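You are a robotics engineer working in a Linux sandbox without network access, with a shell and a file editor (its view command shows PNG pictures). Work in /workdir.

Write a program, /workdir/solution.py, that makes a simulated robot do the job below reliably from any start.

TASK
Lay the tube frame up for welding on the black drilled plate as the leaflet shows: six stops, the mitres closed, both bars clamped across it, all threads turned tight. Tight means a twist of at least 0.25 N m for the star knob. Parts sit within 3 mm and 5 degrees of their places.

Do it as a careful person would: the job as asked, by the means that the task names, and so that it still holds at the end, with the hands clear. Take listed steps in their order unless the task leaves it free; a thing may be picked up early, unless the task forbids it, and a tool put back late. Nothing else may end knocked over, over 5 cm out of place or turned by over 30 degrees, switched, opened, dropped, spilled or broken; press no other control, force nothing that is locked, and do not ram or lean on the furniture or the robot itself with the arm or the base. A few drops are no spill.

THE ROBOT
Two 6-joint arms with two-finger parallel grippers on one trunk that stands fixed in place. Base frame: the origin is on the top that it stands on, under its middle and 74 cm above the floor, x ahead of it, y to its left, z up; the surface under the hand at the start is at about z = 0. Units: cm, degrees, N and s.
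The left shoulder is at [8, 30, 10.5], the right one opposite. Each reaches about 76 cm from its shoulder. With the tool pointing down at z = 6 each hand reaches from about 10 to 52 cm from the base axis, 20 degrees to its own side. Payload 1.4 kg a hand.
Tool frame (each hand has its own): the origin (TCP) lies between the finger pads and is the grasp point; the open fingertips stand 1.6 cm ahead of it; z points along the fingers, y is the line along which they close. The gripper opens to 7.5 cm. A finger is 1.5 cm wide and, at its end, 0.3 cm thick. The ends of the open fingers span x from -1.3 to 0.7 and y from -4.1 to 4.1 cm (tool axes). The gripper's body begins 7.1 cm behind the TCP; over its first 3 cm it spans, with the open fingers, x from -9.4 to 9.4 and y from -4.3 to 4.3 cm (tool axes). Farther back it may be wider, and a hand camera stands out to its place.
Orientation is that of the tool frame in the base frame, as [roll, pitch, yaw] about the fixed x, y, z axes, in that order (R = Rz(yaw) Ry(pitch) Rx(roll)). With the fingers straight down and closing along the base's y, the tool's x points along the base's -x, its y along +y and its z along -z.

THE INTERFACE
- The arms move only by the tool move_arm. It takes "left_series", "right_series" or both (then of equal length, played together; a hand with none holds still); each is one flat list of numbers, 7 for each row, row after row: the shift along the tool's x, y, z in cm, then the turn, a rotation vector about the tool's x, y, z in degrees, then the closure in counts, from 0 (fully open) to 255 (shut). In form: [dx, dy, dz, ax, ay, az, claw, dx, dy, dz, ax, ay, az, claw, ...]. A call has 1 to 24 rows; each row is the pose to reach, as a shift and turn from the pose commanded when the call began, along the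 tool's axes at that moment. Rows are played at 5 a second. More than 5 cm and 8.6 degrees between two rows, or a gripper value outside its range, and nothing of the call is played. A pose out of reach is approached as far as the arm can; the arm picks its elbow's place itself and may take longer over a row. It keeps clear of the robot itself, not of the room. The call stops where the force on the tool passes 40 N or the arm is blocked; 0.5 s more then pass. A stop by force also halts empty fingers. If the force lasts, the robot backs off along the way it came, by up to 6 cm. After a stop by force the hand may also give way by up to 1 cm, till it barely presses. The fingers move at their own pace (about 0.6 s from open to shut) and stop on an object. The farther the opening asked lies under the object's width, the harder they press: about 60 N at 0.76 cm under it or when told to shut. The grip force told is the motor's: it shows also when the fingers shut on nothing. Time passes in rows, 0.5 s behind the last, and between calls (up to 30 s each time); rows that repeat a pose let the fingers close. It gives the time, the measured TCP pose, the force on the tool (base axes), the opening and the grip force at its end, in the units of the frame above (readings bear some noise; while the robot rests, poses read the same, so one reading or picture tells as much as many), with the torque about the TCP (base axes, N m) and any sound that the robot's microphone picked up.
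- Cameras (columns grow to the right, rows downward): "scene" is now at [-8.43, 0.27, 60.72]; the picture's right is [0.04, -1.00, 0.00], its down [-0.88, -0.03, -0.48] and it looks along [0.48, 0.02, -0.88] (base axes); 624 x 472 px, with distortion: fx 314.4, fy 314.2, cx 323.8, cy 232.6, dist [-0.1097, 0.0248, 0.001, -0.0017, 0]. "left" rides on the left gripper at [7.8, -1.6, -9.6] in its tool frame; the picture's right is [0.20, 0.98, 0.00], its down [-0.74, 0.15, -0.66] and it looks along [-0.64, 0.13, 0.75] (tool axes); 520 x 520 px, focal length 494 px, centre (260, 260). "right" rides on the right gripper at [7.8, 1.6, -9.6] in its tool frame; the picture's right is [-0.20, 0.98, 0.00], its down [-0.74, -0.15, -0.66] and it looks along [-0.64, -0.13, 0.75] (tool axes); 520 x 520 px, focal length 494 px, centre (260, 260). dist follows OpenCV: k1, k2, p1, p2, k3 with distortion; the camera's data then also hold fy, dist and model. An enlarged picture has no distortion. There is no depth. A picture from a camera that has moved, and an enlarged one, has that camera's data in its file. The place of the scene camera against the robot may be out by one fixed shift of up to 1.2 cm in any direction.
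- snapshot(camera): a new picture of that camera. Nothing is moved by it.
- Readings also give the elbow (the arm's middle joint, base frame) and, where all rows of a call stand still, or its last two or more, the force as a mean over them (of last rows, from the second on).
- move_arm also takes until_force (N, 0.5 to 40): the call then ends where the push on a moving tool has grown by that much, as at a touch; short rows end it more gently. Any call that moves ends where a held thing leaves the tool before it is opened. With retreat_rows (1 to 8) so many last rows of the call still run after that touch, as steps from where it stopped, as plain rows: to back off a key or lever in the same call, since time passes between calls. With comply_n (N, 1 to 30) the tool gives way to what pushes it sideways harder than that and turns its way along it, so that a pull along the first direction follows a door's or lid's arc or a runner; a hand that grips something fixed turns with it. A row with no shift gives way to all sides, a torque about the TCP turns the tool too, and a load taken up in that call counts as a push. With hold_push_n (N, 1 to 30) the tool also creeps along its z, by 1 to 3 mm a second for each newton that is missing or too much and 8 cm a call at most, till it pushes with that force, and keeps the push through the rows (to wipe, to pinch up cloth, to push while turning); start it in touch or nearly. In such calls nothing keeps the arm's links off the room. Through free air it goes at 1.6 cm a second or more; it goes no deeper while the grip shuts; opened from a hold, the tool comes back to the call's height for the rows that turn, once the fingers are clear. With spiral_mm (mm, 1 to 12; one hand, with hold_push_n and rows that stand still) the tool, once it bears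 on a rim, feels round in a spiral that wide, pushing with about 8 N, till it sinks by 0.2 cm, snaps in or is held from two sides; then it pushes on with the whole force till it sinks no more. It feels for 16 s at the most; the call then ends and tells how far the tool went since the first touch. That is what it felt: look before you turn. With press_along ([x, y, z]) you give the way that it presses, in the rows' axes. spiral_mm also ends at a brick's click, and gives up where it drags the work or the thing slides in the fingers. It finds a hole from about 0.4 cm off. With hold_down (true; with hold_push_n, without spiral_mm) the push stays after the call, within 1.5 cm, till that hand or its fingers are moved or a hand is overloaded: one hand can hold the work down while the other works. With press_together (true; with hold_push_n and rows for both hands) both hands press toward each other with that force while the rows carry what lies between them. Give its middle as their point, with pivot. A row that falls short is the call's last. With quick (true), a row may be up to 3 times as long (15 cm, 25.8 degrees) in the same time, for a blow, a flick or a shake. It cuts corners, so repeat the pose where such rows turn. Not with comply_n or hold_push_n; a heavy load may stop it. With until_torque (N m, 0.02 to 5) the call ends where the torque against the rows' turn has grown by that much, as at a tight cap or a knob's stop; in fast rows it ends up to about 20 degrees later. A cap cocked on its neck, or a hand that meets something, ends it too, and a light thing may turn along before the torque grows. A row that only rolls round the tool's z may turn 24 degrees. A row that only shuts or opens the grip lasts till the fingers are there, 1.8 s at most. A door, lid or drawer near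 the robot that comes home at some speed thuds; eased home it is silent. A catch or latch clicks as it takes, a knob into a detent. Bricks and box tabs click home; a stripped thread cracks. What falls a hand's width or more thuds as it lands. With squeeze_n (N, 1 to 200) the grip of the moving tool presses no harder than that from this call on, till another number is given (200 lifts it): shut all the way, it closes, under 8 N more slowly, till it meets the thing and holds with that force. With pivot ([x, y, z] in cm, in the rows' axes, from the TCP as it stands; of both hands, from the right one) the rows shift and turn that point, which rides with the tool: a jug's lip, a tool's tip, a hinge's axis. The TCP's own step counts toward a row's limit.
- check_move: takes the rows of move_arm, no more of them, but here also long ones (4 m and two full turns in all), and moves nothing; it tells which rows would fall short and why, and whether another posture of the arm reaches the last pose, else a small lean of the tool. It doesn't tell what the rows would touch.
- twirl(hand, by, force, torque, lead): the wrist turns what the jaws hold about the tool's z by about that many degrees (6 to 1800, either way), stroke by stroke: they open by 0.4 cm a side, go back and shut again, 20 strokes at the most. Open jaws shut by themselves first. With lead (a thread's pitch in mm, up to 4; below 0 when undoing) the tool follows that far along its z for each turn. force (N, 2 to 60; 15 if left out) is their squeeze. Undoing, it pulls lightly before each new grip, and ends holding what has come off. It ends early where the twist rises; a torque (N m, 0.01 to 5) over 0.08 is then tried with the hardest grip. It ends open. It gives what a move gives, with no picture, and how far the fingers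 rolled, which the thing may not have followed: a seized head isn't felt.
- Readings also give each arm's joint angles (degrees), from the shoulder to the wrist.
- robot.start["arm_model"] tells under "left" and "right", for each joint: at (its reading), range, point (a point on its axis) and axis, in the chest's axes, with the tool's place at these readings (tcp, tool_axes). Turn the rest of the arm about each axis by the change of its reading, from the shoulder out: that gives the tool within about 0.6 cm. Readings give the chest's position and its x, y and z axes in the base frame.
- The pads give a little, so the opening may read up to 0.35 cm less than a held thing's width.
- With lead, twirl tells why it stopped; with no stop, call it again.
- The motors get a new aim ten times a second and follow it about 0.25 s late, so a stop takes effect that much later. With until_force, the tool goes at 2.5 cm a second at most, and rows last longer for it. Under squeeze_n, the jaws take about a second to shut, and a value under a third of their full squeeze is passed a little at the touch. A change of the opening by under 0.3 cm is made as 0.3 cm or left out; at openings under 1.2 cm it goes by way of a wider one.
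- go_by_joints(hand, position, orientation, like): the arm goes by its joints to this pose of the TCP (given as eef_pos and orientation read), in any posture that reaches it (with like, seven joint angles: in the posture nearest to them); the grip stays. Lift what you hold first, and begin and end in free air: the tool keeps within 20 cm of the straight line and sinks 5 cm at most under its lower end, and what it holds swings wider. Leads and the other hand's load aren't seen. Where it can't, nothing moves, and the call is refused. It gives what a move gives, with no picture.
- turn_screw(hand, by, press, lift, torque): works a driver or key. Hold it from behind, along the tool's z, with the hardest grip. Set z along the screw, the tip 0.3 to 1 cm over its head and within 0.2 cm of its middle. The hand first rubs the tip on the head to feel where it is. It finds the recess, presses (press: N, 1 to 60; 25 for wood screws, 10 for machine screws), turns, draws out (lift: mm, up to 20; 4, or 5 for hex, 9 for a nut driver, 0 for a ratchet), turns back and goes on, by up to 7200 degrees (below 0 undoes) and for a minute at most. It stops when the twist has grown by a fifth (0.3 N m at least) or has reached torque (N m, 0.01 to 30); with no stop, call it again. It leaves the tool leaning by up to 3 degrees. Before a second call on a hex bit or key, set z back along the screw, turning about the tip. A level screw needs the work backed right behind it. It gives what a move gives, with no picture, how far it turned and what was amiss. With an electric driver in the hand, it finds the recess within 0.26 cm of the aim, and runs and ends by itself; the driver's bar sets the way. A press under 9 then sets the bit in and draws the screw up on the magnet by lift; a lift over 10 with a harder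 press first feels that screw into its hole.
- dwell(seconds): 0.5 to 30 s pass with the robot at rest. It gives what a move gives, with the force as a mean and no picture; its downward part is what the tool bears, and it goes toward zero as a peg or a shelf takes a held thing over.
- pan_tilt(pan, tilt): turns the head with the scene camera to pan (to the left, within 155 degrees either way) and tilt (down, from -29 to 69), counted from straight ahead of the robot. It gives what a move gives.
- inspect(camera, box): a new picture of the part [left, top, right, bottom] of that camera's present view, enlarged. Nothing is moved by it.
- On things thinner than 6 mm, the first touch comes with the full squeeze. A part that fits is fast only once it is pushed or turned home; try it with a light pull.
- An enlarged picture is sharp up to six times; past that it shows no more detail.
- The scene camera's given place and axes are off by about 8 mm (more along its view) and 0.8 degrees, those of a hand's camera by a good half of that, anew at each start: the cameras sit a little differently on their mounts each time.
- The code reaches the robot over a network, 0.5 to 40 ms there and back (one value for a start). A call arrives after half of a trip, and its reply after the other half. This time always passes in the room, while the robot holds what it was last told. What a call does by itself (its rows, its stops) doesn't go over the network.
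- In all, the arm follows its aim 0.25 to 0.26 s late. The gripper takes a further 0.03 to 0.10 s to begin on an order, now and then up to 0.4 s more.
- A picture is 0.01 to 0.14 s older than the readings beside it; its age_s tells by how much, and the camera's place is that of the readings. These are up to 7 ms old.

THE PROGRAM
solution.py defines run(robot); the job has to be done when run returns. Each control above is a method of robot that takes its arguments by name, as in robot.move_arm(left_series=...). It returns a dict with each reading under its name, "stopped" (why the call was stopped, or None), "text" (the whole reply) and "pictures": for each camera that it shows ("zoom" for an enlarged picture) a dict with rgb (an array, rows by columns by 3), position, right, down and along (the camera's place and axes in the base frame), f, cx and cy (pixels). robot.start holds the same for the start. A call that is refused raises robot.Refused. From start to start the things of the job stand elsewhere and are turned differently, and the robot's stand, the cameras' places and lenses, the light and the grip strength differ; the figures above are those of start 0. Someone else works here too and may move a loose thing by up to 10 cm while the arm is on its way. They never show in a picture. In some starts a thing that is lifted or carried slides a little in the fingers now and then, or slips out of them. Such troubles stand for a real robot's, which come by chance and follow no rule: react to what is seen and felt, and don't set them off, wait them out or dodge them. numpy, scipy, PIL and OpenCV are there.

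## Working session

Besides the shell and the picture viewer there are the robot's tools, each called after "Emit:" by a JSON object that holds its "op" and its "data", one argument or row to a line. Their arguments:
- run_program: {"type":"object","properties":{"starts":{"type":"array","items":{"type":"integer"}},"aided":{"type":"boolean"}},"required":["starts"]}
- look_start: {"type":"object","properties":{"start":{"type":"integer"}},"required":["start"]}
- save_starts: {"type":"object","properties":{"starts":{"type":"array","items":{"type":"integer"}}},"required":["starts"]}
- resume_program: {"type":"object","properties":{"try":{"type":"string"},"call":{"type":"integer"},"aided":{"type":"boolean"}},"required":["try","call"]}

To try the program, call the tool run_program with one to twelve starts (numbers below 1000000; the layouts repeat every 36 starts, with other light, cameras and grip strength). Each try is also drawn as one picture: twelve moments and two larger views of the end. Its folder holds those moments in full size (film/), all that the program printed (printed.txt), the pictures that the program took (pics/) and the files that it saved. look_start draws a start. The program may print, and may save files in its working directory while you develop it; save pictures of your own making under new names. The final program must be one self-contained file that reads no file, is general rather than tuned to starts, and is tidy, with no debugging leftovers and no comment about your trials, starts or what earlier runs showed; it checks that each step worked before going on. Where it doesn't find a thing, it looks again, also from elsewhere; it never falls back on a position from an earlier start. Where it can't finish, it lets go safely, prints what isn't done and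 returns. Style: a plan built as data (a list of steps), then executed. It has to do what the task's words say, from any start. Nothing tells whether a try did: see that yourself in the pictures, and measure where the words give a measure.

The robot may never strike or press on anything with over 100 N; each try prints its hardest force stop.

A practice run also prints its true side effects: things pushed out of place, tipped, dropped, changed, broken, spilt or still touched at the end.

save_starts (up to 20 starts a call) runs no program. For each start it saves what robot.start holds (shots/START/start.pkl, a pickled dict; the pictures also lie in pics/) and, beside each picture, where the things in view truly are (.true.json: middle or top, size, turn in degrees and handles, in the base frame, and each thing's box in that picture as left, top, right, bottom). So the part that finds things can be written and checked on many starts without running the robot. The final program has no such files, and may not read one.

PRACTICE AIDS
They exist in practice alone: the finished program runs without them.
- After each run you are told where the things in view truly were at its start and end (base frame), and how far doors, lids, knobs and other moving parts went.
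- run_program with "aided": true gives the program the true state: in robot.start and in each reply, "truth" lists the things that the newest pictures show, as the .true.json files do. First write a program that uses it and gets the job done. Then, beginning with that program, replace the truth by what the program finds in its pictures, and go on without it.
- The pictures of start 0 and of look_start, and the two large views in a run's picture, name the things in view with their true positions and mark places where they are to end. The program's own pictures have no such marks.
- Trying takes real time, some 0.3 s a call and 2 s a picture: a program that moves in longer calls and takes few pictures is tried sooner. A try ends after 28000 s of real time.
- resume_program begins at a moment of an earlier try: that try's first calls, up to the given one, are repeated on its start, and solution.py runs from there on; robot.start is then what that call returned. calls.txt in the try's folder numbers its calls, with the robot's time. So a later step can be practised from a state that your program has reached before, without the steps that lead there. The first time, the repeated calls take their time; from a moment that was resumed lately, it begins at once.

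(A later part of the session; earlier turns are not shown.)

```bash
cd /workdir/dev; cat parts/d_shapes.py parts/e_find.py
```

```text
# ---------------------------------------------------------------- the parts
# A part's frame has its origin under its middle; tubes and bars run along x, a tube's long side faces -y.


class Kind:
    """A shape made of outlines stacked along z, with the colour that gives it away."""

    def __init__(self, name, outlines, tiers, mass, likeness, coloured, marked=()):
        self.name, self.mass, self.likeness = name, mass, likeness
        outlines = np.array(outlines, float)
        self.size = np.ptp(outlines, axis=(0, 1))
        self.middle = Z * self.size[2] / 2
        self.oblong = self.size[0] > 1.3 * self.size[1]
        self.tiers = [solid(outlines[first:last + 1]) for first, last in tiers]
        following = np.roll(outlines, -1, 1)
        faces = unit(np.cross(following[:-1] - outlines[:-1], outlines[1:] - outlines[:-1]))
        faces = np.concatenate([[0 * faces[0] - Z], faces, [0 * faces[0] + Z]])
        edges, paint = [], []
        for level, corner in np.ndindex(outlines.shape[:2]):
            start = outlines[level, corner]
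            lines = [(following[level, corner], faces[level, corner], faces[level + 1, corner], level in marked)]
            if level + 1 < len(outlines):
                lines.append((outlines[level + 1, corner], faces[level + 1, corner - 1], faces[level + 1, corner], False))
            for end, one, other, always in lines:
                count = int(np.clip(round(norm(end - start) / 0.3), 1, 32))
                edges += [[*start + (end - start) * (k + 0.5) / count, *unit(end - start), *one, *other, always]
                          for k in range(count)]
            if level + 1 in coloured:
                other = outlines[level + 1, corner] if level + 1 < len(outlines) else start * (0.95, 0, 1)
                along = following[level, corner] - start
                count = max(1, round(norm(along) / 0.8))
                paint += [[*(start + other) / 2 + along * (k + 0.5) / count, *faces[level + 1, corner]] for k in range(count)]
        self.edges, self.paint = np.array(edges), np.array(paint)
        self.skin = self.edges[np.unique((self.edges[:, :3] / 0.8).round(), axis=0, return_index=True)[1], :3]

    def outline(self, eye):
        """Points and directions of the edges that show from the eye, in the part's frame."""
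        sight = unit(eye - self.edges[:, :3])
        one, other = ((sight * self.edges[:, k:k + 3]).sum(1) for k in (6, 9))
        shown = (one * other < 0) | (self.edges[:, 12] > 0) & (np.maximum(one, other) > 0.05)
        edges = self.edges[shown & (np.abs((sight * self.edges[:, 3:6]).sum(1)) < 0.97)]
        edges = edges[~screened(self.tiers, edges[:, :3], eye, -0.08)]
        return edges[:, :3], edges[:, 3:6]

    def painted(self, eye):
        """Points of the telling colour that face the eye."""
        return self.paint[(unit(eye - self.paint[:, :3]) * self.paint[:, 3:]).sum(1) > 0.25, :3]


def tints(colours, table):
    """Logarithms of red over green, green over blue and brightness, each against the table's."""
    red, green, blue = np.moveaxis(np.log((colours + 4) / (table + 4)), -1, 0)
    return red - green, green - blue, (red + green + blue) / 3


def red_likeness(colours, table):
    warm, yellow, _ = tints(colours, table)
    return ramp(warm, 0.15, 0.55) * ramp(yellow - 0.4 * warm, 0.1, -0.1)


def orange_likeness(colours, table):
    warm, yellow, _ = tints(colours, table)
    return ramp(warm, 0.1, 0.25) * ramp(yellow - 0.1 * warm, -0.2, -0.05)


def black_likeness(colours, table):
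    warm, yellow, light = tints(colours, table)
    return ramp(light, -0.35, -0.8) * ramp(np.abs(warm + yellow + 0.3), 0.6, 0.35)


def steel_likeness(colours, table):
    warm, yellow, light = tints(colours, table)
    grey = ramp(warm + yellow, -0.04, -0.13) * ramp(warm + yellow, -0.7, -0.55) * ramp(light, -0.85, -0.6)
    return np.maximum(grey, ramp(reduce(np.minimum, np.moveaxis(colours, -1, 0)), 215, 235))


def blue_likeness(colours, table):
    warm, yellow, _ = tints(colours, table)
    return ramp(warm + yellow, -0.55, -0.75)


def tube_outlines(length):
    half = length / 2
    return [[(-half, -1.25, z), (half, -1.25, z), (half - 2.5, 1.25, z), (2.5 - half, 1.25, z)] for z in (0, 2.5)]


def box_outlines(length, width, height):
    return [[(x * length / 2, y * width / 2, z) for x, y in ((-1, -1), (1, -1), (1, 1), (-1, 1))] for z in (0, height)]


def knob_outlines():
    lobes = np.cos(7 * np.arange(56) * 2 * np.pi / 56)[:, None]
    return [ring(radius, z, 56) * (1 + depth * lobes * (1, 1, 0))
            for radius, depth, z in ((1.05, 0, 0), (1.05, 0, 1.5), (1.84, 0.085, 1.55), (1.84, 0.085, 2.75), (1.6, 0.085, 3))]


PIN_SHANK = 2.2
PIN_PROFILE = ((0.66, 0), (0.78, 0.12), (0.78, 2.18), (1.2, 2.2), (1.2, 4.2), (1.2, 4.8), (1.2, 5.15), (0.95, 5.4))
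PIN = Kind("stop pin", [ring(radius, z, 28) for radius, z in PIN_PROFILE], ((0, 2), (3, 7)), 0.14,
           red_likeness, coloured=(5,), marked=(4, 5, 7))
LONG_TUBE = Kind("long tube", tube_outlines(27.4), ((0, 1),), 0.37, steel_likeness, (2,), (1,))
SHORT_TUBE = Kind("short tube", tube_outlines(17.4), ((0, 1),), 0.22, steel_likeness, (2,), (1,))
BAR = Kind("clamp bar", box_outlines(16.8, 2.6, 1.4), ((0, 1),), 0.2, orange_likeness, (2,), (1,))
BLOCK = Kind("blue block", box_outlines(15, 9.4, 2.7), ((0, 1),), 0, blue_likeness, (2,), (1,))
KNOB = Kind("star knob", knob_outlines(), ((0, 1), (2, 4)), 0.03, black_likeness, coloured=(5,))
BAR_HOLE = ring(0.55, 1.4, 24)
BAR.edges = np.vstack([BAR.edges, np.hstack([BAR_HOLE, unit(np.cross(Z, BAR_HOLE)), np.tile([*Z, *Z, 1], (24, 1))])])
KIT = {PIN: 6, LONG_TUBE: 2, SHORT_TUBE: 2, BAR: 2, KNOB: 2}


@dataclass(eq=False)
class Part:
    kind: Kind
    frame: np.ndarray
    support: float = 0.0
    colour: float = 0.0
    seen: float = 0.0
    ends: float = 1.0

    @property
    def middle(self):
        return apply(self.frame, self.kind.middle)

    @property
    def solids(self):
        return [moved(tier, self.frame) for tier in self.kind.tiers]

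    @property
    def tilt(self):
        return angle_between(self.frame[:3, 2], Z)

    @property
    def merit(self):
        return self.support * min(1.0, self.colour + 0.2) * self.seen ** 0.2 * (0.5 + 0.5 * self.ends)


def spins_of(part):
    """The part as it is, and a star knob also turned by a third and two thirds of a lobe."""
    return [Part(part.kind, part.frame @ hinge(2, spin)) for spin in ((0, 17, 34) if part.kind is KNOB else (0,))]


def visible_edges(part, view):
    """Edge points that the view should show (in the part's frame), their pixels and normals, and their share of all."""
    points, directions = part.kind.outline(apply(inverse(part.frame), view.frame[:3, 3]))
    shown = view.shows(apply(part.frame, points))
    pixels, ahead = (view.project(apply(part.frame, points[shown] + step * directions[shown])) for step in (0, 0.01))
    return points[shown], pixels, unit(ahead - pixels)[:, ::-1] * (1, -1), shown.mean()


def visible_paint(part, view):
    points = apply(part.frame, part.kind.painted(apply(inverse(part.frame), view.frame[:3, 3])))
    return view.project(points[view.shows(points)])


def judge(part, views):
    """Notes how much of the part is in view, and how well its edges, its ends and its colour bear it out."""
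    hits, places, colours, shares = [], [], [], []
    for view in views:
        points, pixels, normals, share = visible_edges(part, view)
        shares.append(share)
        if len(pixels) > 8:
            scale = view.scale_at(part.middle)
            offset, found = find_edges(view.shade, pixels, normals, 2.0 + scale / 20, 0, 0.012)
            hits += list(found & (np.abs(offset) < 0.7 + scale / 24))
            places += list(np.where(np.abs(points[:, 1]) < 1.2, points[:, 0], 0))
            paint = visible_paint(part, view)
            colours += list(view.likeness(part.kind.likeness, paint)) if len(paint) else []
    part.support, part.colour, part.seen = np.mean(hits or 0), (sum(colours) + 0.25) / (len(colours) + 0.5), max(shares)
    if part.kind.oblong:
        ends = [np.array(hits)[sign * np.array(places) > 3] for sign in (-1, 1)]
        part.ends = np.mean([end.mean() if len(end) > 3 else 0.5 for end in ends])
    return part


def slide_part(part, view, window, normal=Z):
    """The part shifted, by up to window and square to normal, to where its edges and colour show best."""
    _, pixels, normals, _ = visible_edges(part, view)
    paint = visible_paint(part, view)
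    if len(pixels) < 10:
        return part
    scale = view.scale_at(part.middle)
    stride = max(1.0, scale / 12)
    steps = np.arange(-math.ceil(window * scale / stride), math.ceil(window * scale / stride) + 1) * stride
    shifts = np.stack(np.meshgrid(steps, steps), -1).reshape(-1, 2)
    keep = np.linspace(0, len(pixels) - 1, min(len(pixels), 70)).astype(int)
    spots, across = pixels[keep, None] + shifts, normals[keep, None] * stride * 0.8
    change = reduce(np.maximum, cv2.split(cv2.absdiff(sample(view.shade, spots + across), sample(view.shade, spots - across))))
    score = (change / (change + 0.1)).mean(0) - 0.03 * (shifts ** 2).sum(1) / steps[-1] ** 2
    if len(paint):
        score += 0.4 * view.likeness(part.kind.likeness, paint[::len(paint) // 16 + 1, None] + shifts).mean(0)
    top = apply(part.frame, Z * part.kind.size[2] * 0.8)
    eye, ray = view.frame[:3, 3], view.rays(view.project(top) + shifts[score.argmax()])
    return Part(part.kind, shifted(part.frame, eye + ray * ((top - eye) @ normal) / (ray @ normal) - top))


def fit_part(part, views, spread, pivot=None, reaches=(0.3, 0.15, 0.08)):
    """The part moved so that its edges fit; spread tells how far it may shift and turn in the pivot's axes."""
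    pivot = pose(part.frame[:3, 3]) if pivot is None else pivot
    step = np.zeros(6)
    for reach in reaches:
        trial, found = Part(part.kind, nudge_about(pivot, step) @ part.frame), []
        for view in views:
            points, pixels, normals, _ = visible_edges(trial, view)
            if len(points) > 8:
                offset, good = find_edges(view.shade, pixels, normals, max(2.0, reach * view.scale_at(trial.middle)), 0, 0.01)
                found.append((view, points[good], (pixels + normals * offset[:, None])[good], normals[good]))
        if not found:
            break

        def residual(value):
            frame = nudge_about(pivot, value) @ part.frame
            return np.concatenate([((view.project(apply(frame, points)) - target) * normals).sum(1)
                                   for view, points, target, normals in found])

        step, _ = solve(residual, step, spread, 0.3 + 4 * reach, 3)
    return judge(Part(part.kind, nudge_about(pivot, step) @ part.frame), views)


# ---------------------------------------------------------------- finding things

ZONE_LOW, ZONE_HIGH = np.array([-42.0, -63.0]), np.array([40.0, 63.0])
LEAFLET_HALF = 21.1
LEAFLET_RISE = np.array([13.6, 0.0, 26.4])


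def peaks_of(score, floor, apart, most):
    """Cells of the highest scores over floor, some way apart."""
    top = (score > floor) & (score >= cv2.dilate(score, np.ones((2 * apart + 1,) * 2, np.uint8)))
    cells = np.argwhere(top)
    return cells[np.argsort(-score[top])[:most]]


def on_plate(points, margin=0.0):
    return (np.abs(np.asarray(points)[..., :2]) < PLATE_HALF + margin).all(-1)


def flat_guesses(kind, view, level):
    """Poses where a patch of the size and colour of the kind's top lies at that level."""
    density = 2.5
    low, high = (ZONE_LOW, ZONE_HIGH) if level == 0 else (-PLATE_HALF - 8, PLATE_HALF + 8)
    grid = level_grid(low, high, level + kind.size[2], density)
    shown = view.shows(grid.reshape(-1, 3)).reshape(grid.shape[:2])
    colour = view.likeness(steel_likeness if kind is PIN else kind.likeness, view.project(grid)) * shown
    layers = np.dstack([colour, shown]).astype(np.float32)
    along, across = kind.size[0] / 2 - 0.4, kind.size[1] / 2 - 0.3
    cells = level_grid((-along - across - 2,) * 2, (along + across + 2,) * 2, 0, density)
    cells -= cells[len(cells) // 2, len(cells) // 2]
    best, turned = np.zeros(shown.shape, np.float32), np.zeros(shown.shape)
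    for yaw in np.arange(0, 180, 3.0) if kind.oblong else [0.0]:
        local = np.abs(cells @ turn(Z * yaw))
        outside = np.maximum(local[..., 0] - along, local[..., 1] - across)
        inner, outer = (cv2.filter2D(layers, -1, (zone / zone.sum()).astype(np.float32))
                        for zone in (outside < 0, (outside > 0.7) & (outside < 1.6)))
        score = inner[..., 0] / np.maximum(inner[..., 1], 0.6) - 0.7 * (outer[..., 0] + 0.1) / (outer[..., 1] + 0.1)
        turned[score > best] = yaw
        best = np.maximum(best, score)
    spins = (0, 17, 34) if kind is KNOB else (0, 180) if kind in (LONG_TUBE, SHORT_TUBE) else (0,)
    return [flat_pose(*grid[tuple(cell)][:2], level, turned[tuple(cell)] + spin)
            for cell in peaks_of(best, 0.2, 3, 16) if on_plate(grid[tuple(cell)]) == (level > 0) for spin in spins]


def red_spots(view):
    """Pixels of the red patches that could be a pin's ring."""
    red = in_batches(lambda rows: red_likeness(rows, view.table.mean((0, 1))).astype(np.float32), view.colour, 100)
    red = cv2.GaussianBlur(red, (0, 0), 1.0)
    _, _, stats, middles = cv2.connectedComponentsWithStats(cv2.dilate((red > 0.25).astype(np.uint8), np.ones((3, 3))))
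    middles, areas = middles[1:], stats[1:, cv2.CC_STAT_AREA]
    points = view.on_level(middles, 4.5)
    scales = np.array([view.scale_at(point) for point in points])
    inside = ((points[:, :2] > ZONE_LOW) & (points[:, :2] < ZONE_HIGH)).all(1)
    return middles[inside & (areas > 0.12 * scales ** 2) & (areas < 7 * scales ** 2) & view.shows(points)]


def stands(pin):
    """Whether a pin at the height of the holes is in one."""
    return abs(pin.frame[2, 3] - PLATE_TOP + PIN_SHANK) > 1 or np.linalg.norm((HOLES - pin.frame[:3, 3])[:, :2], axis=1).min() < 0.35


def pin_at(pixel, view):
    """The pin, standing, leaning or lying, that best explains a red patch."""
    levels = [0.0] + [PLATE_TOP, PLATE_TOP - PIN_SHANK] * bool(on_plate(view.on_level(pixel, PLATE_TOP + 2), 2))

    def attempt(level, tilt, toward):
        rotation = turn(Z * toward) @ turn(Y * tilt)
        foot = level + (1.2 if tilt == 90 else 0.7 * math.sin(math.radians(tilt)))
        band = view.on_level(pixel, foot + 4.5 * rotation[2, 2])
        part = slide_part(Part(PIN, pose(band - 4.5 * rotation[:, 2], rotation)), view, 1.5)
        swing = (0.1, 0.1, 0.1) if tilt == 0 else (0.1, 0.1, 12) if tilt == 90 else (12, 12, 0.1)
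        return fit_part(part, [view], (0.5, 0.5, 0.05, *swing), pose(part.middle) if tilt == 90 else None)

    best = max(filter(stands, (attempt(level, 0, 0) for level in levels)), key=lambda part: part.merit)
    if best.support < 0.75:
        others = [attempt(level, tilt, toward) for level in levels[:2] for tilt, count in ((20, 8), (45, 8), (90, 18))
                  for toward in np.arange(count) * 360 / count]
        best = max([best] + others, key=lambda part: part.merit - 0.07 * (part.tilt > 3))
    return best


def overlap(first, second):
    """Whether two parts would take up the same room."""
    core = apply(first.frame, first.kind.middle + np.outer(np.linspace(-0.3, 0.3, 7), first.kind.size * (1, 0, 0)))
    return distance_to(second.solids, core).min() < 0.3


def alike(first, second):
    return first.kind is second.kind and norm(first.middle - second.middle) < 1


def clash(first, second, view):
    """Whether two parts would take up the same room, or are one part seen at two distances."""
    tops = [view.project(apply(part.frame, 1.7 * part.kind.middle)) for part in (first, second)]
    twins = first.kind is second.kind and norm(tops[0] - tops[1]) < view.scale_at(first.middle)
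    return twins or overlap(first, second) or overlap(second, first)


def part_at(kind, frame, view):
    """The part of this kind, lying flat, that fits best near a guessed frame."""
    part = Part(kind, frame)
    for window, reaches in ((1.6, (0.45, 0.3)), (2.4 * kind.oblong, (0.3, 0.15, 0.08))):
        part = slide_part(part, view, window) if window else part
        part = fit_part(part, [view], (0.5, 0.5, 0.03, 0.1, 0.1, 12), reaches=reaches)
    return part


def surest(found, known, view):
    """The best of all that clash, the surest first."""
    kept = []
    for part in sorted(found, key=lambda part: -part.merit):
        if not any(clash(part, other, view) for other in [*known, *kept]):
            kept.append(part)
    return kept


def find_parts(view, kinds, known):
    """Parts of these kinds that the view shows besides the known ones."""
    found = []
    if PIN in kinds:
        taken = [view.project(apply(part.frame, 4.5 * Z)) for part in known if part.kind is PIN]
        found += [pin_at(pixel, view) for pixel in red_spots(view)
                  if all(norm(pixel - other) > 1.5 * view.scale_at(view.on_level(pixel, 4.5)) for other in taken)]
    found += [part_at(kind, frame, view) for kind in kinds for level in (0.0, PLATE_TOP) for frame in flat_guesses(kind, view, level)
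              if not any(overlap(Part(kind, frame), part) for part in known)]
    found += [part_at(part.kind, part.frame @ hinge(2, spin), view) for part in surest(found, known, view)
              if part.kind.oblong and part.merit < 0.65 and part.colour > 0.6 for spin in (-8, -4, 4, 8)]
    return [part for part in surest(found, known, view)
            if part.merit > (0.3 if part.kind in (BAR, BLOCK) and part.colour > 0.85 else 0.6 if part.kind is KNOB else 0.45)]


def find_leaflet(view):
    """Solid of the leaflet's stand, from where its lower corners part from the table."""
    rise = unit(LEAFLET_RISE)
    border = [(Y * y, -rise) for y in np.linspace(-20, 20, 15)]
    border += [(Y * sign * LEAFLET_HALF + rise * up, Y * sign) for sign in (-1, 1) for up in np.linspace(0.7, 9, 8)]
    inner, outer = (np.array([point + way * step for point, way in border]) for step in (-0.4, 0.4))
    places = level_grid((12, -16), (28, 16), 0, 2.5).reshape(-1, 1, 3)
    best = (-1.0, None)
    for yaw in np.arange(-24, 24.1, 1.5):
        paper, beside = (view.likeness(steel_likeness, view.project(places + points @ turn(Z * -yaw))) for points in (inner, outer))
        score = (paper * (1 - beside)).mean(1)
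        if score.max() > best[0]:
            best = (score.max(), flat_pose(*places[score.argmax(), 0], yaw))
    stand = slab((-0.3, 19.5), (-LEAFLET_HALF - 0.3, LEAFLET_HALF + 0.3), (0, 27), (LEAFLET_RISE[0] - 0.3, 19.5))
    return moved(solid(stand), best[1])


def plate_solids():
    return [solid(slab((-12.5, 12.5), (-17.5, 17.5), (0, PLATE_TOP))), solid(slab((-1.6, 1.6), (-20, 20), (0, 1.0))),
            *(moved(post(0.5, PLATE_TOP, STUD_TOP), pose((*stud, 0))) for stud in STUDS)]


def stand_solids(base):
    """The plates under the arms, and the head's foot and mast."""
    pieces = [slab((-4, 4), (-10, 10), (0, 0.5)) + arm_foot(side) for side in SIDES]
    pieces += [[ring(5.5, 0, 12), ring(4.2, 9, 12)], [ring(2.8, 8, 12), ring(2.8, 55, 12) - 14 * X]]
    return [moved(solid(corners), base) for corners in pieces]


def base_from(view):
    """The robot's base frame in the plate's, from a scene view whose camera has been fitted."""
    yaw = heading((view.frame @ inverse(view.told))[:, 0])
    return flat_pose(*(view.frame[:3, 3] - turn(Z * yaw) @ view.told[:3, 3])[:2], 0, yaw)
```

```bash
cd /workdir/dev; cat parts/f_arm.py
```

```text
# ---------------------------------------------------------------- an arm
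# The readings come from the motors. Where the tool truly is follows from them by a model with these errors: the
# foot's pose (6), the joints' zeros (6), the camera's seat (6), the joints' give under load (6) and their play (6).

ERROR_SPREAD = np.array([1.2, 1.2, 1, 0.7, 0.7, 1, 0.01, 0.7, 0.9, 2, 2, 2.5, 0.3, 0.3, 0.6, 0.35, 0.35, 0.35,
                         0.01, 0.03, 0.06, 0.1, 0.15, 0.01, 0.04, 0.02, 0.02, 0.02, 0.03, 0.03])
GIVE = np.array([0, 0.06, 0.18, 0.3, 0.5, 0])
PLAY = np.array([0.13, 0.03, 0.02, 0.02, 0.05, 0.05])
FRICTION = np.array([0.17, 0.65, 0.5, 0.42, 0.35, 0.33])
SOFTNESS = np.array([0.72, 0.72, 0.72, 5.7, 5.7, 5.7])
NO_LOAD = np.zeros(6)
RUN_UP = 1.2
SHORT = "fell short"
PARKED = np.array([146.0, 40.0, 30.0, 60.0, 0.0, 0.0])
CAMERA_AXES = np.array([(0.2025, 0.979, 0), (-0.738, 0.153, -0.657), (-0.6435, 0.133, 0.754)]).T
HAND_BALLS = np.array([(-1, 3.8, -5.3, 2.6), (-1, 0, -5.3, 2.6), (-1, -3.8, -5.3, 2.6), (-5.6, 3.8, -7.8, 2.5),
                       (-5.6, -3.8, -7.8, 2.5), (4.9, -1.9, -10.8, 2.0), (7.4, -1.6, -11.3, 2.2), (0, 0, 0.5, 0.3)])
LINK_BALLS = [np.array([(2.6, 0, 2.7, 4.9), (1.6, 0, 6.8, 4.8), (2.5, 0, 10, 4.2)]),
              np.array([(2.7, 0, 3.4, 3.0), (1.3, 0, 8.1, 2.5), (1.1, 0, 11.8, 3.0), (0.5, 0, 16, 3.5), (0, 0, 21, 4.0)])]
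LINK_SKINS = [skin_of(corners, 2.5) for corners in LINK_SLABS]
LINK_SKINS[1] = LINK_SKINS[1][LINK_SKINS[1][:, 2] > 12]


class Setback(Exception):
    """A step has not worked out this time."""


class Barred(Setback):
    """The robot would not let the hand go where it was meant to."""


def camera_seat(side):
    mirror = np.array([1, SIDES[side], 1])
    axes = CAMERA_AXES * mirror[:, None] * (SIDES[side], 1, 1)
    return pose((7.8, -1.6, -9.6) * mirror, Rotation.from_matrix(axes).as_matrix())


@lru_cache(None)
def hand_skin(opening, spacing):
    slabs = hand_slabs(opening)
    return np.vstack([skin_of(corners, spacing if k < 2 else 2.0) for k, corners in enumerate(slabs)])


def carried(frames, points):
    """The points as each of the frames carries them."""
    return points @ np.swapaxes(frames[..., :3, :3], -1, -2) + frames[..., None, :3, 3]


class Arm:
    """Moves one arm by poses in the plate's frame; held is the part in its fingers, placed in the tool frame."""

    def __init__(self, robot, side, base):
        self.robot, self.side, self.base = robot, side, base
        self.errors, self.certainty = np.zeros(len(ERROR_SPREAD)), np.diag(ERROR_SPREAD ** -2.0)
        self.sightings = []
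        self.way, self.trim, self.push = np.zeros(6), np.zeros(6), np.zeros(3)
        self.held, self.claw, self.aim, self.adrift, self.other = None, 0, None, False, None
        self.note(robot.start)

    def note(self, reply):
        """Takes the joint angles that agree best with a reply's rounded angles and its pose."""
        self.reply, sign = reply, SIDES[self.side]
        self.opening = reply[self.side + "_opening"]
        pan, shoulder, _, elbow, wrist, swing, roll = reply[self.side + "_joint angles"]
        told = np.array([-sign * pan, shoulder, elbow, wrist, sign * (swing - 90), sign * roll])
        rotation = Rotation.from_euler("xyz", reply[self.side + "_orientation"], degrees=True).as_matrix()
        back = inverse(pose(reply[self.side + "_eef_pos"], rotation))
        misses = step_of(back @ forward(self.side, told + np.eye(7, 6, -1) * 0.01)) / np.repeat([0.012, 0.045], 3)
        slope = (misses[1:] - misses[0]).T / 0.01
        self.q = told - np.linalg.solve(slope.T @ slope + np.eye(6) / 0.035 ** 2, slope.T @ misses[0])
        return reply

    @property
    def load(self):
        """The held part's middle, and its weight together with what the room pushes back."""
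        centre, mass = (self.held.middle, self.held.kind.mass) if self.held else (0 * Z, 0.0)
        return np.append(centre, mass * GRAVITY - self.push @ self.base[:3, :3])

    @property
    def posture(self):
        """The readings without the play that the joints have taken up."""
        return self.q - (PLAY + self.errors[24:]) * self.way

    def foot(self, errors):
        return self.base @ nudge_about(pose(arm_foot(self.side)), errors)

    def bend(self, q, way, load, errors):
        """What the joints truly stand beyond their readings."""
        return errors[6:12] + (GIVE + errors[18:24]) * joint_loads(self.side, q, load) - (PLAY + errors[24:]) * way

    def true_links(self, q):
        return [self.foot(self.errors) @ frame
                for frame in links(self.side, q + self.bend(q, self.way, self.load, self.errors))]

    def camera_at(self, q, way, load, errors):
        tool = self.foot(errors) @ forward(self.side, q + self.bend(q, way, load, errors))
        return tool @ camera_seat(self.side) @ nudge(errors[12:18])

    @property
    def tool(self):
        return self.true_links(self.q)[-1]

    @property
    def camera(self):
        return self.camera_at(self.q, self.way, self.load, self.errors)

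    def joints_at(self, tools):
        """The postures at which the tool stands in these poses."""
        true = joints_for(self.side, inverse(self.foot(self.errors)) @ tools)
        return true - self.bend(true - self.errors[6:12], 0, self.load, self.errors)

    def joints_near(self, tools, room=0.5, leans=(2, -2, 4, -4, 7, -7, 10, -10, 14, -14)):
        """The same, but where the reach ends the tool leans about its TCP, by the first angle that leaves that room."""
        postures = self.joints_at(tools)
        axes = np.cross(unit((tools[:, :3, 3] - apply(self.base, arm_foot(self.side))) * (1, 1, 0)), Z)
        for lean in leans:
            short = np.flatnonzero(joint_room(postures) < room)
            if len(short):
                leaned = tools[short]
                leaned[:, :3, :3] = Rotation.from_rotvec(axes[short] * math.radians(lean)).as_matrix() @ leaned[:, :3, :3]
                leaned = self.joints_at(leaned)
                better = joint_room(leaned) >= room
                postures[short[better]] = leaned[better]
        return postures

    @property
    def parked(self):
        return PARKED * (SIDES[self.side], 1, 1, 1, 1, 1)

    @property
    def is_parked(self):
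        return np.abs(self.q - self.parked).max() < 4

    def solids(self, q=None):
        frames = self.true_links(self.q if q is None else q)
        pieces = [(frames[-1], corners) for corners in hand_slabs(self.opening)] + list(zip(frames, LINK_SLABS))
        return [moved(solid(corners), frame) for frame, corners in pieces]

    def look(self, screens):
        view = View(self.robot.snapshot(camera=self.side)["pictures"][self.side])
        view.frame = self.camera
        view.screens = screens + self.solids()[:2]
        return view

    def learn(self, view, anchor):
        """Fits the errors anew, with one more view whose camera has been found from the plate's holes."""
        doubt = inverse(view.certainty)[:6, :6] + np.diag(np.repeat([0.03, 0.07], 3) ** 2)
        self.sightings.append((self.q, self.way, self.load, pose(anchor), view.frame, np.linalg.cholesky(inverse(doubt)).T))
        q, way, load, pivot, frame, weight = (np.array(column) for column in zip(*self.sightings))
        back, ahead = inverse(pivot), inverse(frame) @ pivot

        def residual(errors):
            return np.einsum("nij,nj->ni", weight, step_of(back @ self.camera_at(q, way, load, errors) @ ahead)).ravel()

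        for scale in (30, 5, 1) if len(q) < 12 else (1,):
            self.errors, self.certainty = solve(residual, self.errors, ERROR_SPREAD * scale ** 0.5, scale, 4)
        self.misfits = np.linalg.norm(residual(self.errors).reshape(-1, 6), axis=1)

    # ------------------------------------------------------------ moving

    def rejoin(self):
        """Makes the commanded pose known, which a call that ended by itself leaves open."""
        self.aim = forward(self.side, self.q)
        angles = Rotation.from_matrix(self.aim[:3, :3]).as_euler("xyz", degrees=True)
        try:
            self.note(self.robot.go_by_joints(hand=self.side, position=self.aim[:3, 3].tolist(), orientation=angles.tolist(),
                                              like=list(self.reply[self.side + "_joint angles"])))
            self.adrift = False
        except self.robot.Refused:
            self.adrift = True

    def send(self, steps, **options):
        """Plays rows that are counted from the commanded pose; gives why they were cut short, if they were.

        An arm that sags far counts as blocked too, but then the reply names nothing that it is on.
        """
        rows = np.column_stack([np.reshape(steps, (-1, 6)), np.full(len(steps), self.claw)])
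        before = self.q
        reply = self.note(self.robot.move_arm(**{self.side + "_series": rows.ravel().tolist()}, **options))
        stopped = SHORT if re.search("out of reach|was blocked;", reply["text"]) else reply["stopped"]
        if stopped:
            self.aim = None
            self.other.aim = None if reply["stopped"] else self.other.aim
            self.way = np.where(np.abs(self.q - before) > 0.1, np.sign(self.q - before), self.way)
        elif self.aim is not None:
            self.aim = self.aim @ nudge(rows[-1])
        return stopped

    def play(self, orders, retries=2, **options):
        """Commands these joint angles in turn; says whether it came to their end, which only until_torque may prevent.

        Where a row falls a little short, it goes on with the next.
        """
        if self.aim is None:
            self.rejoin()
        orders = np.vstack([joints_for(self.side, self.aim), np.clip(orders, JOINT_LOW - 1.5, JOINT_HIGH + 1.5)])
        tools = forward(self.side, orders)
        steps = np.linalg.norm(step_of(inverse(tools[:-1]) @ tools[1:]).reshape(-1, 2, 3), axis=2)
        counts = (steps / (4.4, 7.8) / (3 if options.get("quick") else 1)).max(1).astype(int) + 1
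        orders = np.vstack([np.linspace(start, end, count + 1)[1:] for start, end, count in zip(orders, orders[1:], counts)])
        tools, played = forward(self.side, orders[:24]), 24
        stopped = self.send(step_of(inverse(self.aim) @ tools), **options)
        if stopped == SHORT:
            misses = np.linalg.norm((tools - forward(self.side, self.q))[:, :3, 3], axis=1)
            row = re.search(r"(?:can:|stopped in) row (\d+)|$", self.reply["text"])[1]
            played = 24 if misses[-1] < 1.8 else int(row or len(tools))
            if misses[-1] >= 1.8 and (misses[played - 1] > 2.5 or not retries):
                raise Barred(f"the {self.side} hand cannot get to a pose on its way")
        elif stopped and "torque" in stopped and "until_torque" in options:
            return False
        elif stopped:
            raise Setback(f"the {self.side} arm was stopped: {stopped}")
        return len(orders) <= played or self.play(orders[played:], max(retries - bool(stopped), 0), **options)

    def follow(self, path, **options):
        """Takes the joints along a path of postures, each led by its friction, its play and its sag under the load."""
        path, ways, last = np.array(path), [], self.posture
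        for q in path:
            moving = np.abs(q - last) > 0.1
            self.way, last = np.where(moving, np.sign(q - last), self.way), np.where(moving, q, last)
            ways.append(self.way)
        sag = SOFTNESS * torques_of(links(self.side, path), 6, self.load[:3], self.load[3:])
        return self.play(path + self.trim - sag + (FRICTION + PLAY + self.errors[24:]) * ways, **options)

    def swing(self, goal):
        """Goes straight by the joints."""
        if self.adrift:
            self.rejoin()
        self.trim = np.zeros(6)
        fine = forward(self.side, np.linspace(self.q, goal, 41))
        steps = step_of(inverse(fine[:-1]) @ fine[1:]) / np.repeat([3.2, 6.5], 3)
        count = math.ceil(40 * np.linalg.norm(steps.reshape(-1, 3), axis=1).max())
        self.follow(np.linspace(self.posture, goal, max(count, 1) + 1)[1:])

    def line(self, poses, stride):
        """Postures along straight lines from the first of the poses through the others."""
        tools = []
        for start, goal in zip(poses, poses[1:]):
            distance, angle = gap(start, goal)
            count = max(1, math.ceil(distance / stride), math.ceil(angle / 5))
            tools += [between(start, goal, (k + 1) / count) for k in range(count)]
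        path = self.joints_near(np.array(tools))
        if joint_room(path).min() < -1:
            raise Setback(f"a pose is out of the {self.side} arm's reach")
        return path

    def slide(self, goal, stride=1.0):
        self.follow(self.line([self.tool, goal], stride))

    def stroke(self, mark, up=Z, onward=(), stride=0.4):
        """Comes down through the pose mark, and on through others, with every joint under way so that none sticks."""
        start = shifted(mark, RUN_UP * up)
        before, run_up = self.line([self.tool, start], 1.5), self.line([start, mark], 0.3)
        way = np.where(np.abs(run_up[-1] - run_up[-2]) > 0.03, np.sign(run_up[-1] - run_up[-2]), 1)
        aside = -way * np.maximum(0, 0.9 - way * (run_up[-1] - before[-1]))
        self.follow([*before + aside * np.linspace(0, 1, len(before) + 1)[1:, None], before[-1] + aside,
                     *run_up + aside * np.linspace(1, 0, len(run_up) + 1)[1:, None],
                     *(self.line([mark, *onward], stride) if onward else [])])

    def allows(self, path):
        """Whether the robot's guard against meeting itself lets the arm go to the end of a path."""
        if self.aim is None:
            self.rejoin()
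        rows = np.column_stack([step_of(inverse(self.aim) @ forward(self.side, path)), np.full(len(path), self.claw)])
        return "would meet" not in self.robot.check_move(**{self.side + "_series": rows.ravel().tolist()})["text"]

    def take_up(self, goal):
        """Notes by how much the joints have missed a pose in free air, for the next moves at this place."""
        self.trim += np.clip(0.7 * (self.joints_near(goal[None])[0] - self.posture), -0.8, 0.8)

    def relax(self):
        """Tells the joints to be where they are, so that the hand presses on nothing."""
        self.push = np.zeros(3)
        self.play([self.q] * 2)

    def set_fingers(self, opening, rows=4, **options):
        self.claw = round(255 * (1 - opening / FULL_OPENING))
        self.send(np.zeros((rows, 6)), **options)

    # ------------------------------------------------------------ finding a way

    def own_room(self, path):
        """For each posture, how far the hand and its load are from where the arm would meet itself."""
        frames, balls = links(self.side, path), HAND_BALLS * (1, SIDES[self.side], 1, 1)
        if self.held:
            balls = np.vstack([balls, np.insert(apply(self.held.frame, self.held.kind.skin), 3, 1.0, 1)])
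        hand = carried(frames[-1], balls[:, :3])[:, :, None]
        return np.min([(np.linalg.norm(hand - carried(frame, own[:, :3])[:, None], axis=3) - balls[:, 3:] - own[:, 3]).min((1, 2))
                       for frame, own in zip(frames, LINK_BALLS)], 0)

    def clearances(self, path, solids, opening=None):
        """For each posture, its distance from each of the solids and, last, from the arm itself."""
        if len(path) > 60:
            return in_batches(lambda postures: self.clearances(postures, solids, opening), path, 60)
        frames = self.true_links(path)
        skin = hand_skin(round(opening or self.opening, 1), 1.2)
        if self.held:
            skin = np.vstack([skin, apply(self.held.frame, self.held.kind.skin)])
        points = np.concatenate([carried(frames[-1], skin)] + [carried(frames[k], LINK_SKINS[k]) for k in (1, 2, 3)], 1)
        return np.stack([distance_to([planes], points).min(1) for planes in solids] + [self.own_room(path) - 1.0], 1)

    def find_way(self, goal, solids, margin, count):
        """Postures that lead to the goal, if so many random ones yield a way; at either end the margin may narrow."""
        ends = np.array([self.q, goal])
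        room, tools = self.clearances(ends, solids), forward(self.side, ends)

        def free(path):
            steps = step_of(inverse(tools)[:, None] @ forward(self.side, path))
            away = np.linalg.norm(steps[..., :3], axis=2) + 0.1 * np.linalg.norm(steps[..., 3:], axis=2)
            needed = np.minimum(margin, (room[:, None] - 0.3 + 0.12 * away[..., None]).min(0))
            return (self.clearances(path, solids) > needed).all(1)

        def passable(first, second):
            count = 3 + int(np.abs((second - first) * JOINT_WEIGHTS).sum() / 3)
            path = np.linspace(first, second, count)[1:-1]
            return free(path[::4]).all() and free(path).all()

        if passable(*ends):
            return [goal]
        dice = np.random.default_rng(count)
        nodes = np.vstack([ends + (0, -rise, -rise * fold, 0, 0, 0) for rise in (8, 18, 32) for fold in (-0.7, 0, 0.7)]
                          + [(pan, *posture, 0, roll) for pan in ends[:, 0] for roll in ends[:, 5] for posture in TUCKS]
                          + [ends[0] + dice.random((count, 6)) * (goal - self.q) + dice.normal(0, 1, (count, 6)) * SCATTER])
        nodes = nodes[joint_room(nodes) > 0]
        nodes = np.vstack([ends, nodes[free(nodes)]])
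        lengths = np.linalg.norm((nodes[:, None] - nodes) * JOINT_WEIGHTS, axis=2) + 6
        lengths[0, 1] = lengths[1, 0] = np.inf
        checked = set()
        for _ in range(2 * count):
            total, before = dijkstra(lengths, indices=1, return_predecessors=True)
            if np.isinf(total[0]):
                break
            route = [0]
            while route[-1] != 1:
                route.append(before[route[-1]])
            for a, b in zip(route, route[1:]):
                if (a, b) not in checked and not passable(nodes[a], nodes[b]):
                    lengths[a, b] = lengths[b, a] = np.inf
                    break
                checked.add((a, b))
            else:
                return list(nodes[route[1:]])
        return []


JOINT_WEIGHTS = np.array([1, 1, 0.8, 0.5, 0.5, 0.3])
SCATTER = np.array([15, 22, 22, 22, 15, 25])
TUCKS = [(-20, 105, 60), (-40, 110, 70), (-10, 75, 70), (10, 55, 70), (-30, 70, 80), (-45, 130, 80), (0, 40, 60)]
```

```bash
cd /workdir/dev; cat parts/g_room.py
```

```text
# ---------------------------------------------------------------- the bench

TABLE = np.array([[0, 0, 1.0, 0]])
CLUTTER = np.array([[0, 0, 1.0, -5.5]])
WALL = np.array([[-1.0, 0, 0, 42]])
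NEXT_TABLES = [solid(slab((-32, 60), (75 * sign, 200 * sign), (-5, 30))) for sign in (-1, 1)]
WIDE_DOUBT = np.array([2.0, 2.0, 1.5, 3.0, 3.0, 3.0])
FINE_DOUBT = np.array([0.3, 0.3, 0.3, 0.5, 0.5, 0.5])
SEARCH_GRID = level_grid(ZONE_LOW, ZONE_HIGH, 0.5, 1 / 1.5).reshape(-1, 3)
SEARCH_GRID[on_plate(SEARCH_GRID), 2] += PLATE_TOP


class Head:
    """The scene camera; fix takes its told poses into the plate's frame."""

    def __init__(self, robot):
        self.robot = robot
        self.wide = View(robot.start["pictures"]["scene"])
        self.fix = inverse(rough_plate(self.wide)[0])

    def enlarged(self, box):
        view = View(self.robot.inspect(camera="scene", box=[int(edge) for edge in box])["pictures"]["zoom"])
        view.frame = self.fix @ view.told
        return view

    def zoom(self, point, reach):
        """An enlarged picture of what lies within reach of a point."""
        self.wide.frame = self.fix @ self.wide.told
        size = np.array([self.wide.width, self.wide.height])
        half = size / 2 * np.clip(2.2 * reach * self.wide.scale_at(point) / self.wide.height, 1 / 6, 1)
        middle = np.clip(self.wide.project(point), half, size - half)
        return self.enlarged([*middle - half, *middle + half])

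    def panorama(self):
        width, height = self.wide.width, self.wide.height
        tiles = [self.enlarged([left, top, left + width // 3, top + height // 3])
                 for top in np.linspace(0.06, 0.66, 3) * height for left in np.linspace(0, width * 2 // 3, 4)]
        view = stitch(self.wide, tiles, 3)
        view.frame = self.fix @ view.told
        return view

    def register(self, view, doubt):
        if fit_holes(view, PLATE_TOP * Z, doubt) < 8:
            return False
        self.fix = view.frame @ inverse(view.told)
        return True


class Bench:
    """What is known of the work place, all in the plate's frame."""

    def __init__(self, robot):
        self.robot = robot
        self.head = Head(robot)
        self.loose, self.placed, self.tight = [], {}, set()
        self.failures, self.phantoms, self.carry = [], [], None
        self.dice = np.random.default_rng(0)
        view = self.head.panorama()
        if not self.head.register(view, WIDE_DOUBT):
            raise Setback("the drilled plate is not to be seen")
        self.base = base_from(view)
        self.arms = {side: Arm(robot, side, self.base) for side in SIDES}
        self.arms["left"].other, self.arms["right"].other = self.arms["right"], self.arms["left"]
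        self.fixtures = plate_solids() + stand_solids(self.base) + [find_leaflet(view)]
        self.take_stock(view)

    def parts(self):
        return self.loose + list(self.placed.values())

    def solids(self, without=()):
        return self.fixtures + [planes for part in self.parts() if part not in without for planes in part.solids]

    def arm_solids(self, without=None):
        return [planes for arm in self.arms.values() if arm is not without for planes in arm.solids()]

    def parked_solids(self, without=None):
        return [planes for arm in self.arms.values() if arm is not without for planes in arm.solids(arm.parked)]

    def tall_solids(self, arm):
        """The leaflet, the head's stand, what may stand on the next tables, and the other arm when it is parked."""
        return self.fixtures[:-4:-1] + NEXT_TABLES + self.parked_solids(arm)

    def screens(self, without=None):
        """What hides parts that lie loose; nothing is looked for behind the table's edge."""
        return self.fixtures + self.arm_solids(without) + [moved(solid(slab((-60, -4.5), (-120, 120), (-1, 6))), self.base)]

    def empty_holes(self):
        return HOLES[distance_to([planes for part in self.parts() for planes in part.solids], HOLES + 0.3 * Z) > 0.7]

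    def missing(self):
        """How many parts of each kind are not accounted for."""
        known = self.parts() + ([self.carry.part] if self.carry else [])
        counts = {kind: count - sum(part.kind is kind for part in known) for kind, count in (KIT | {BLOCK: 1}).items()}
        return {kind: count for kind, count in counts.items() if count > 0}

    def enrol(self, parts):
        """Adds the surest of these parts to the loose ones, as far as any are missing and there is room for them."""
        for part in sorted(parts, key=lambda part: 0.25 * any(alike(part, other) for other in self.phantoms) - part.merit):
            if (part.kind in self.missing() and distance_to(self.screens(), part.middle) > 0
                    and not any(overlap(part, other) or overlap(other, part) for other in self.parts())):
                self.loose.append(part)

    def take_stock(self, view):
        """Brings the list of loose parts up to date with a wide view."""
        view.screens = self.screens()
        hidden = [part for part in self.loose if judge(Part(part.kind, part.frame), [view]).seen < 0.5
                  and part not in self.phantoms]
        self.loose, self.unseen = [], ~view.shows(SEARCH_GRID)
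        for kinds in ((BLOCK, BAR), (LONG_TUBE, SHORT_TUBE, PIN, KNOB)):
            view.screens = self.screens() + [planes for part in self.parts() for planes in part.solids]
            found = find_parts(view, [kind for kind in kinds if kind in self.missing()], self.parts())
            self.enrol(found + [part for part in hidden if part.kind in kinds])
        trace("stock", [(part.kind.name[:6], *apply(inverse(self.base), part.middle).round(1).tolist(), round(part.tilt), round(float(part.merit), 2)) for part in self.loose],
              {kind.name: count for kind, count in self.missing().items()})

    def travel(self, arm, goal, without=()):
        """Takes an arm to a posture, round all that is known and well over what may lie unseen."""
        solids = self.solids(without) + self.arm_solids(arm) + [TABLE, CLUTTER, WALL, *NEXT_TABLES]
        margin = 2.0 if len(arm.sightings) > 3 else 4.5
        for share, count in ((1, 60), (0.7, 150), (0.4, 400)):
            way = arm.find_way(goal, solids, share * margin, count)
            for posture in way:
                arm.swing(posture)
            if way:
                return
        raise Setback(f"no free way for the {arm.side} arm")

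    def use(self, arm):
        """Parks every arm but this one."""
        for other in self.arms.values():
            if other is not arm and not other.is_parked:
                self.travel(other, other.parked)

    def sight_plate(self, arm, doubt=FINE_DOUBT, without=()):
        """A picture from the hand whose camera is found from the holes; it also tells of the arm's errors."""
        view = arm.look(self.solids(without))
        anchor = view.on_level(np.array([view.width * 0.5, view.height * 0.6]), PLATE_TOP)
        anchor[:2] = np.clip(anchor[:2], -PLATE_HALF, PLATE_HALF)
        expected = view.frame
        view.holes = fit_holes(view, anchor, doubt, self.empty_holes(), doubt is WIDE_DOUBT)
        if view.holes >= (4 if doubt is WIDE_DOUBT else 2):
            arm.learn(view, anchor)
        else:
            view.frame = expected
        return view

    def vantages(self, arm, aims, distance):
        """Free postures from which the hand's camera looks at one or another of these points."""
        shares = self.dice.uniform(-1, 1, (6000, 4))
        aims = self.dice.choice(aims, len(shares))
        tools = hinge(2, heading(aims - apply(self.base, arm_foot(arm.side))) + 105 * shares[:, 0]) \
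            @ hinge(1, -12 - 30 * shares[:, 1]) @ hinge(0, 25 * shares[:, 2]) @ pose(rotation=FINGERS_DOWN)
        sight = tools[:, :3, :3] @ (-0.5, 0, 0.87)
        tools[:, :3, 3] = aims - sight * (distance + 7 * shares[:, 3:]) - tools[:, :3, :3] @ (7.8, 0, -9.6)
        postures = arm.joints_at(tools)
        postures = postures[(joint_room(postures) > 3) & (sight[:, 2] < -0.45)][:400]
        return postures[arm.clearances(postures, self.solids() + [CLUTTER, WALL, *NEXT_TABLES]).min(1) > 4.5]

    def shown_from(self, arm, posture, points):
        """Which of the points the hand's camera would have well in view."""
        camera = arm.camera_at(posture, 0, NO_LOAD, arm.errors)
        right, down, along = apply(inverse(camera), points).T
        shown = (np.abs(right) < 0.43 * along) & (np.abs(down + 0.1 * along) < 0.33 * along) & (along < 55)
        column = moved(solid(LINK_SLABS[0]), arm.true_links(posture)[0])
        shown[shown] = ~screened(self.fixtures + [column], points[shown], camera[:3, 3], 0)
        return shown

    def search(self, kinds):
        """Looks for missing parts from the hands, first where the head cannot see."""
        free = distance_to(self.screens(), SEARCH_GRID + Z) > 0.7
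        points, unseen = SEARCH_GRID[free], self.unseen[free]
        beside = on_plate(points, 4) & ~on_plate(points)
        weights = 1.0 + 10 * unseen + 60 * beside * (unseen + 0.1)
        options = [(arm, posture, self.shown_from(arm, posture, points)) for arm in self.arms.values()
                   for aims, distance in ((points, 34), (points[beside], 28)) for posture in self.vantages(arm, aims, distance)[:120]]
        glimpsed = []
        for _ in range(16):
            wanted = [kind for kind in self.missing() if kind in kinds]
            arm, posture, shown = max(options, key=lambda option: weights[option[2]].sum() * (1 if option[0].is_parked else 1.5))
            if not wanted or weights[shown].sum() < 30:
                break
            weights[shown] *= 0.05
            self.use(arm)
            self.travel(arm, posture)
            view = arm.look(self.screens(arm) + self.solids() + arm.solids()[5:7])
            found = [part for part in find_parts(view, wanted, self.parts()) if part.seen > 0.25 and part.merit > 0.55]
            self.enrol([part for part in found if part.merit > 0.72 or any(alike(part, other) for other in glimpsed)])
            glimpsed += found
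            trace("search", arm.side, view.on_level(view.centre, 0), [(p.kind.name, p.middle.round(1).tolist(), round(float(p.merit), 2)) for p in found], {kind.name: count for kind, count in self.missing().items()})
        self.enrol(glimpsed)

    def calibrate(self, arm):
        """Looks at the plate from the postures that tell most about the arm's errors."""
        self.use(arm)
        postures = self.vantages(arm, level_grid((-7, -12), (7, 12), PLATE_TOP, 1).reshape(-1, 3), 27)
        cameras = arm.camera_at(postures, 0, NO_LOAD, arm.errors)
        slopes = np.stack([step_of(inverse(cameras) @ arm.camera_at(postures, 0, NO_LOAD, arm.errors + 1e-3 * axis))
                           for axis in np.eye(len(arm.errors))], 2) / 1e-3 / np.repeat([0.04, 0.1], 3)[:, None]
        gains, unused = np.swapaxes(slopes, 1, 2) @ slopes, np.ones(len(postures), bool)
        for _ in range(min(16, len(postures))):
            choice = np.where(unused, np.linalg.slogdet(arm.certainty + gains)[1], -np.inf).argmax()
            unused[choice] = False
            self.travel(arm, postures[choice])
            self.sight_plate(arm, WIDE_DOUBT)
            if len(arm.sightings) >= 9 and np.sort(arm.misfits)[7] < 8:
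                return
        raise Setback(f"the {arm.side} hand's camera does not find the plate")
```

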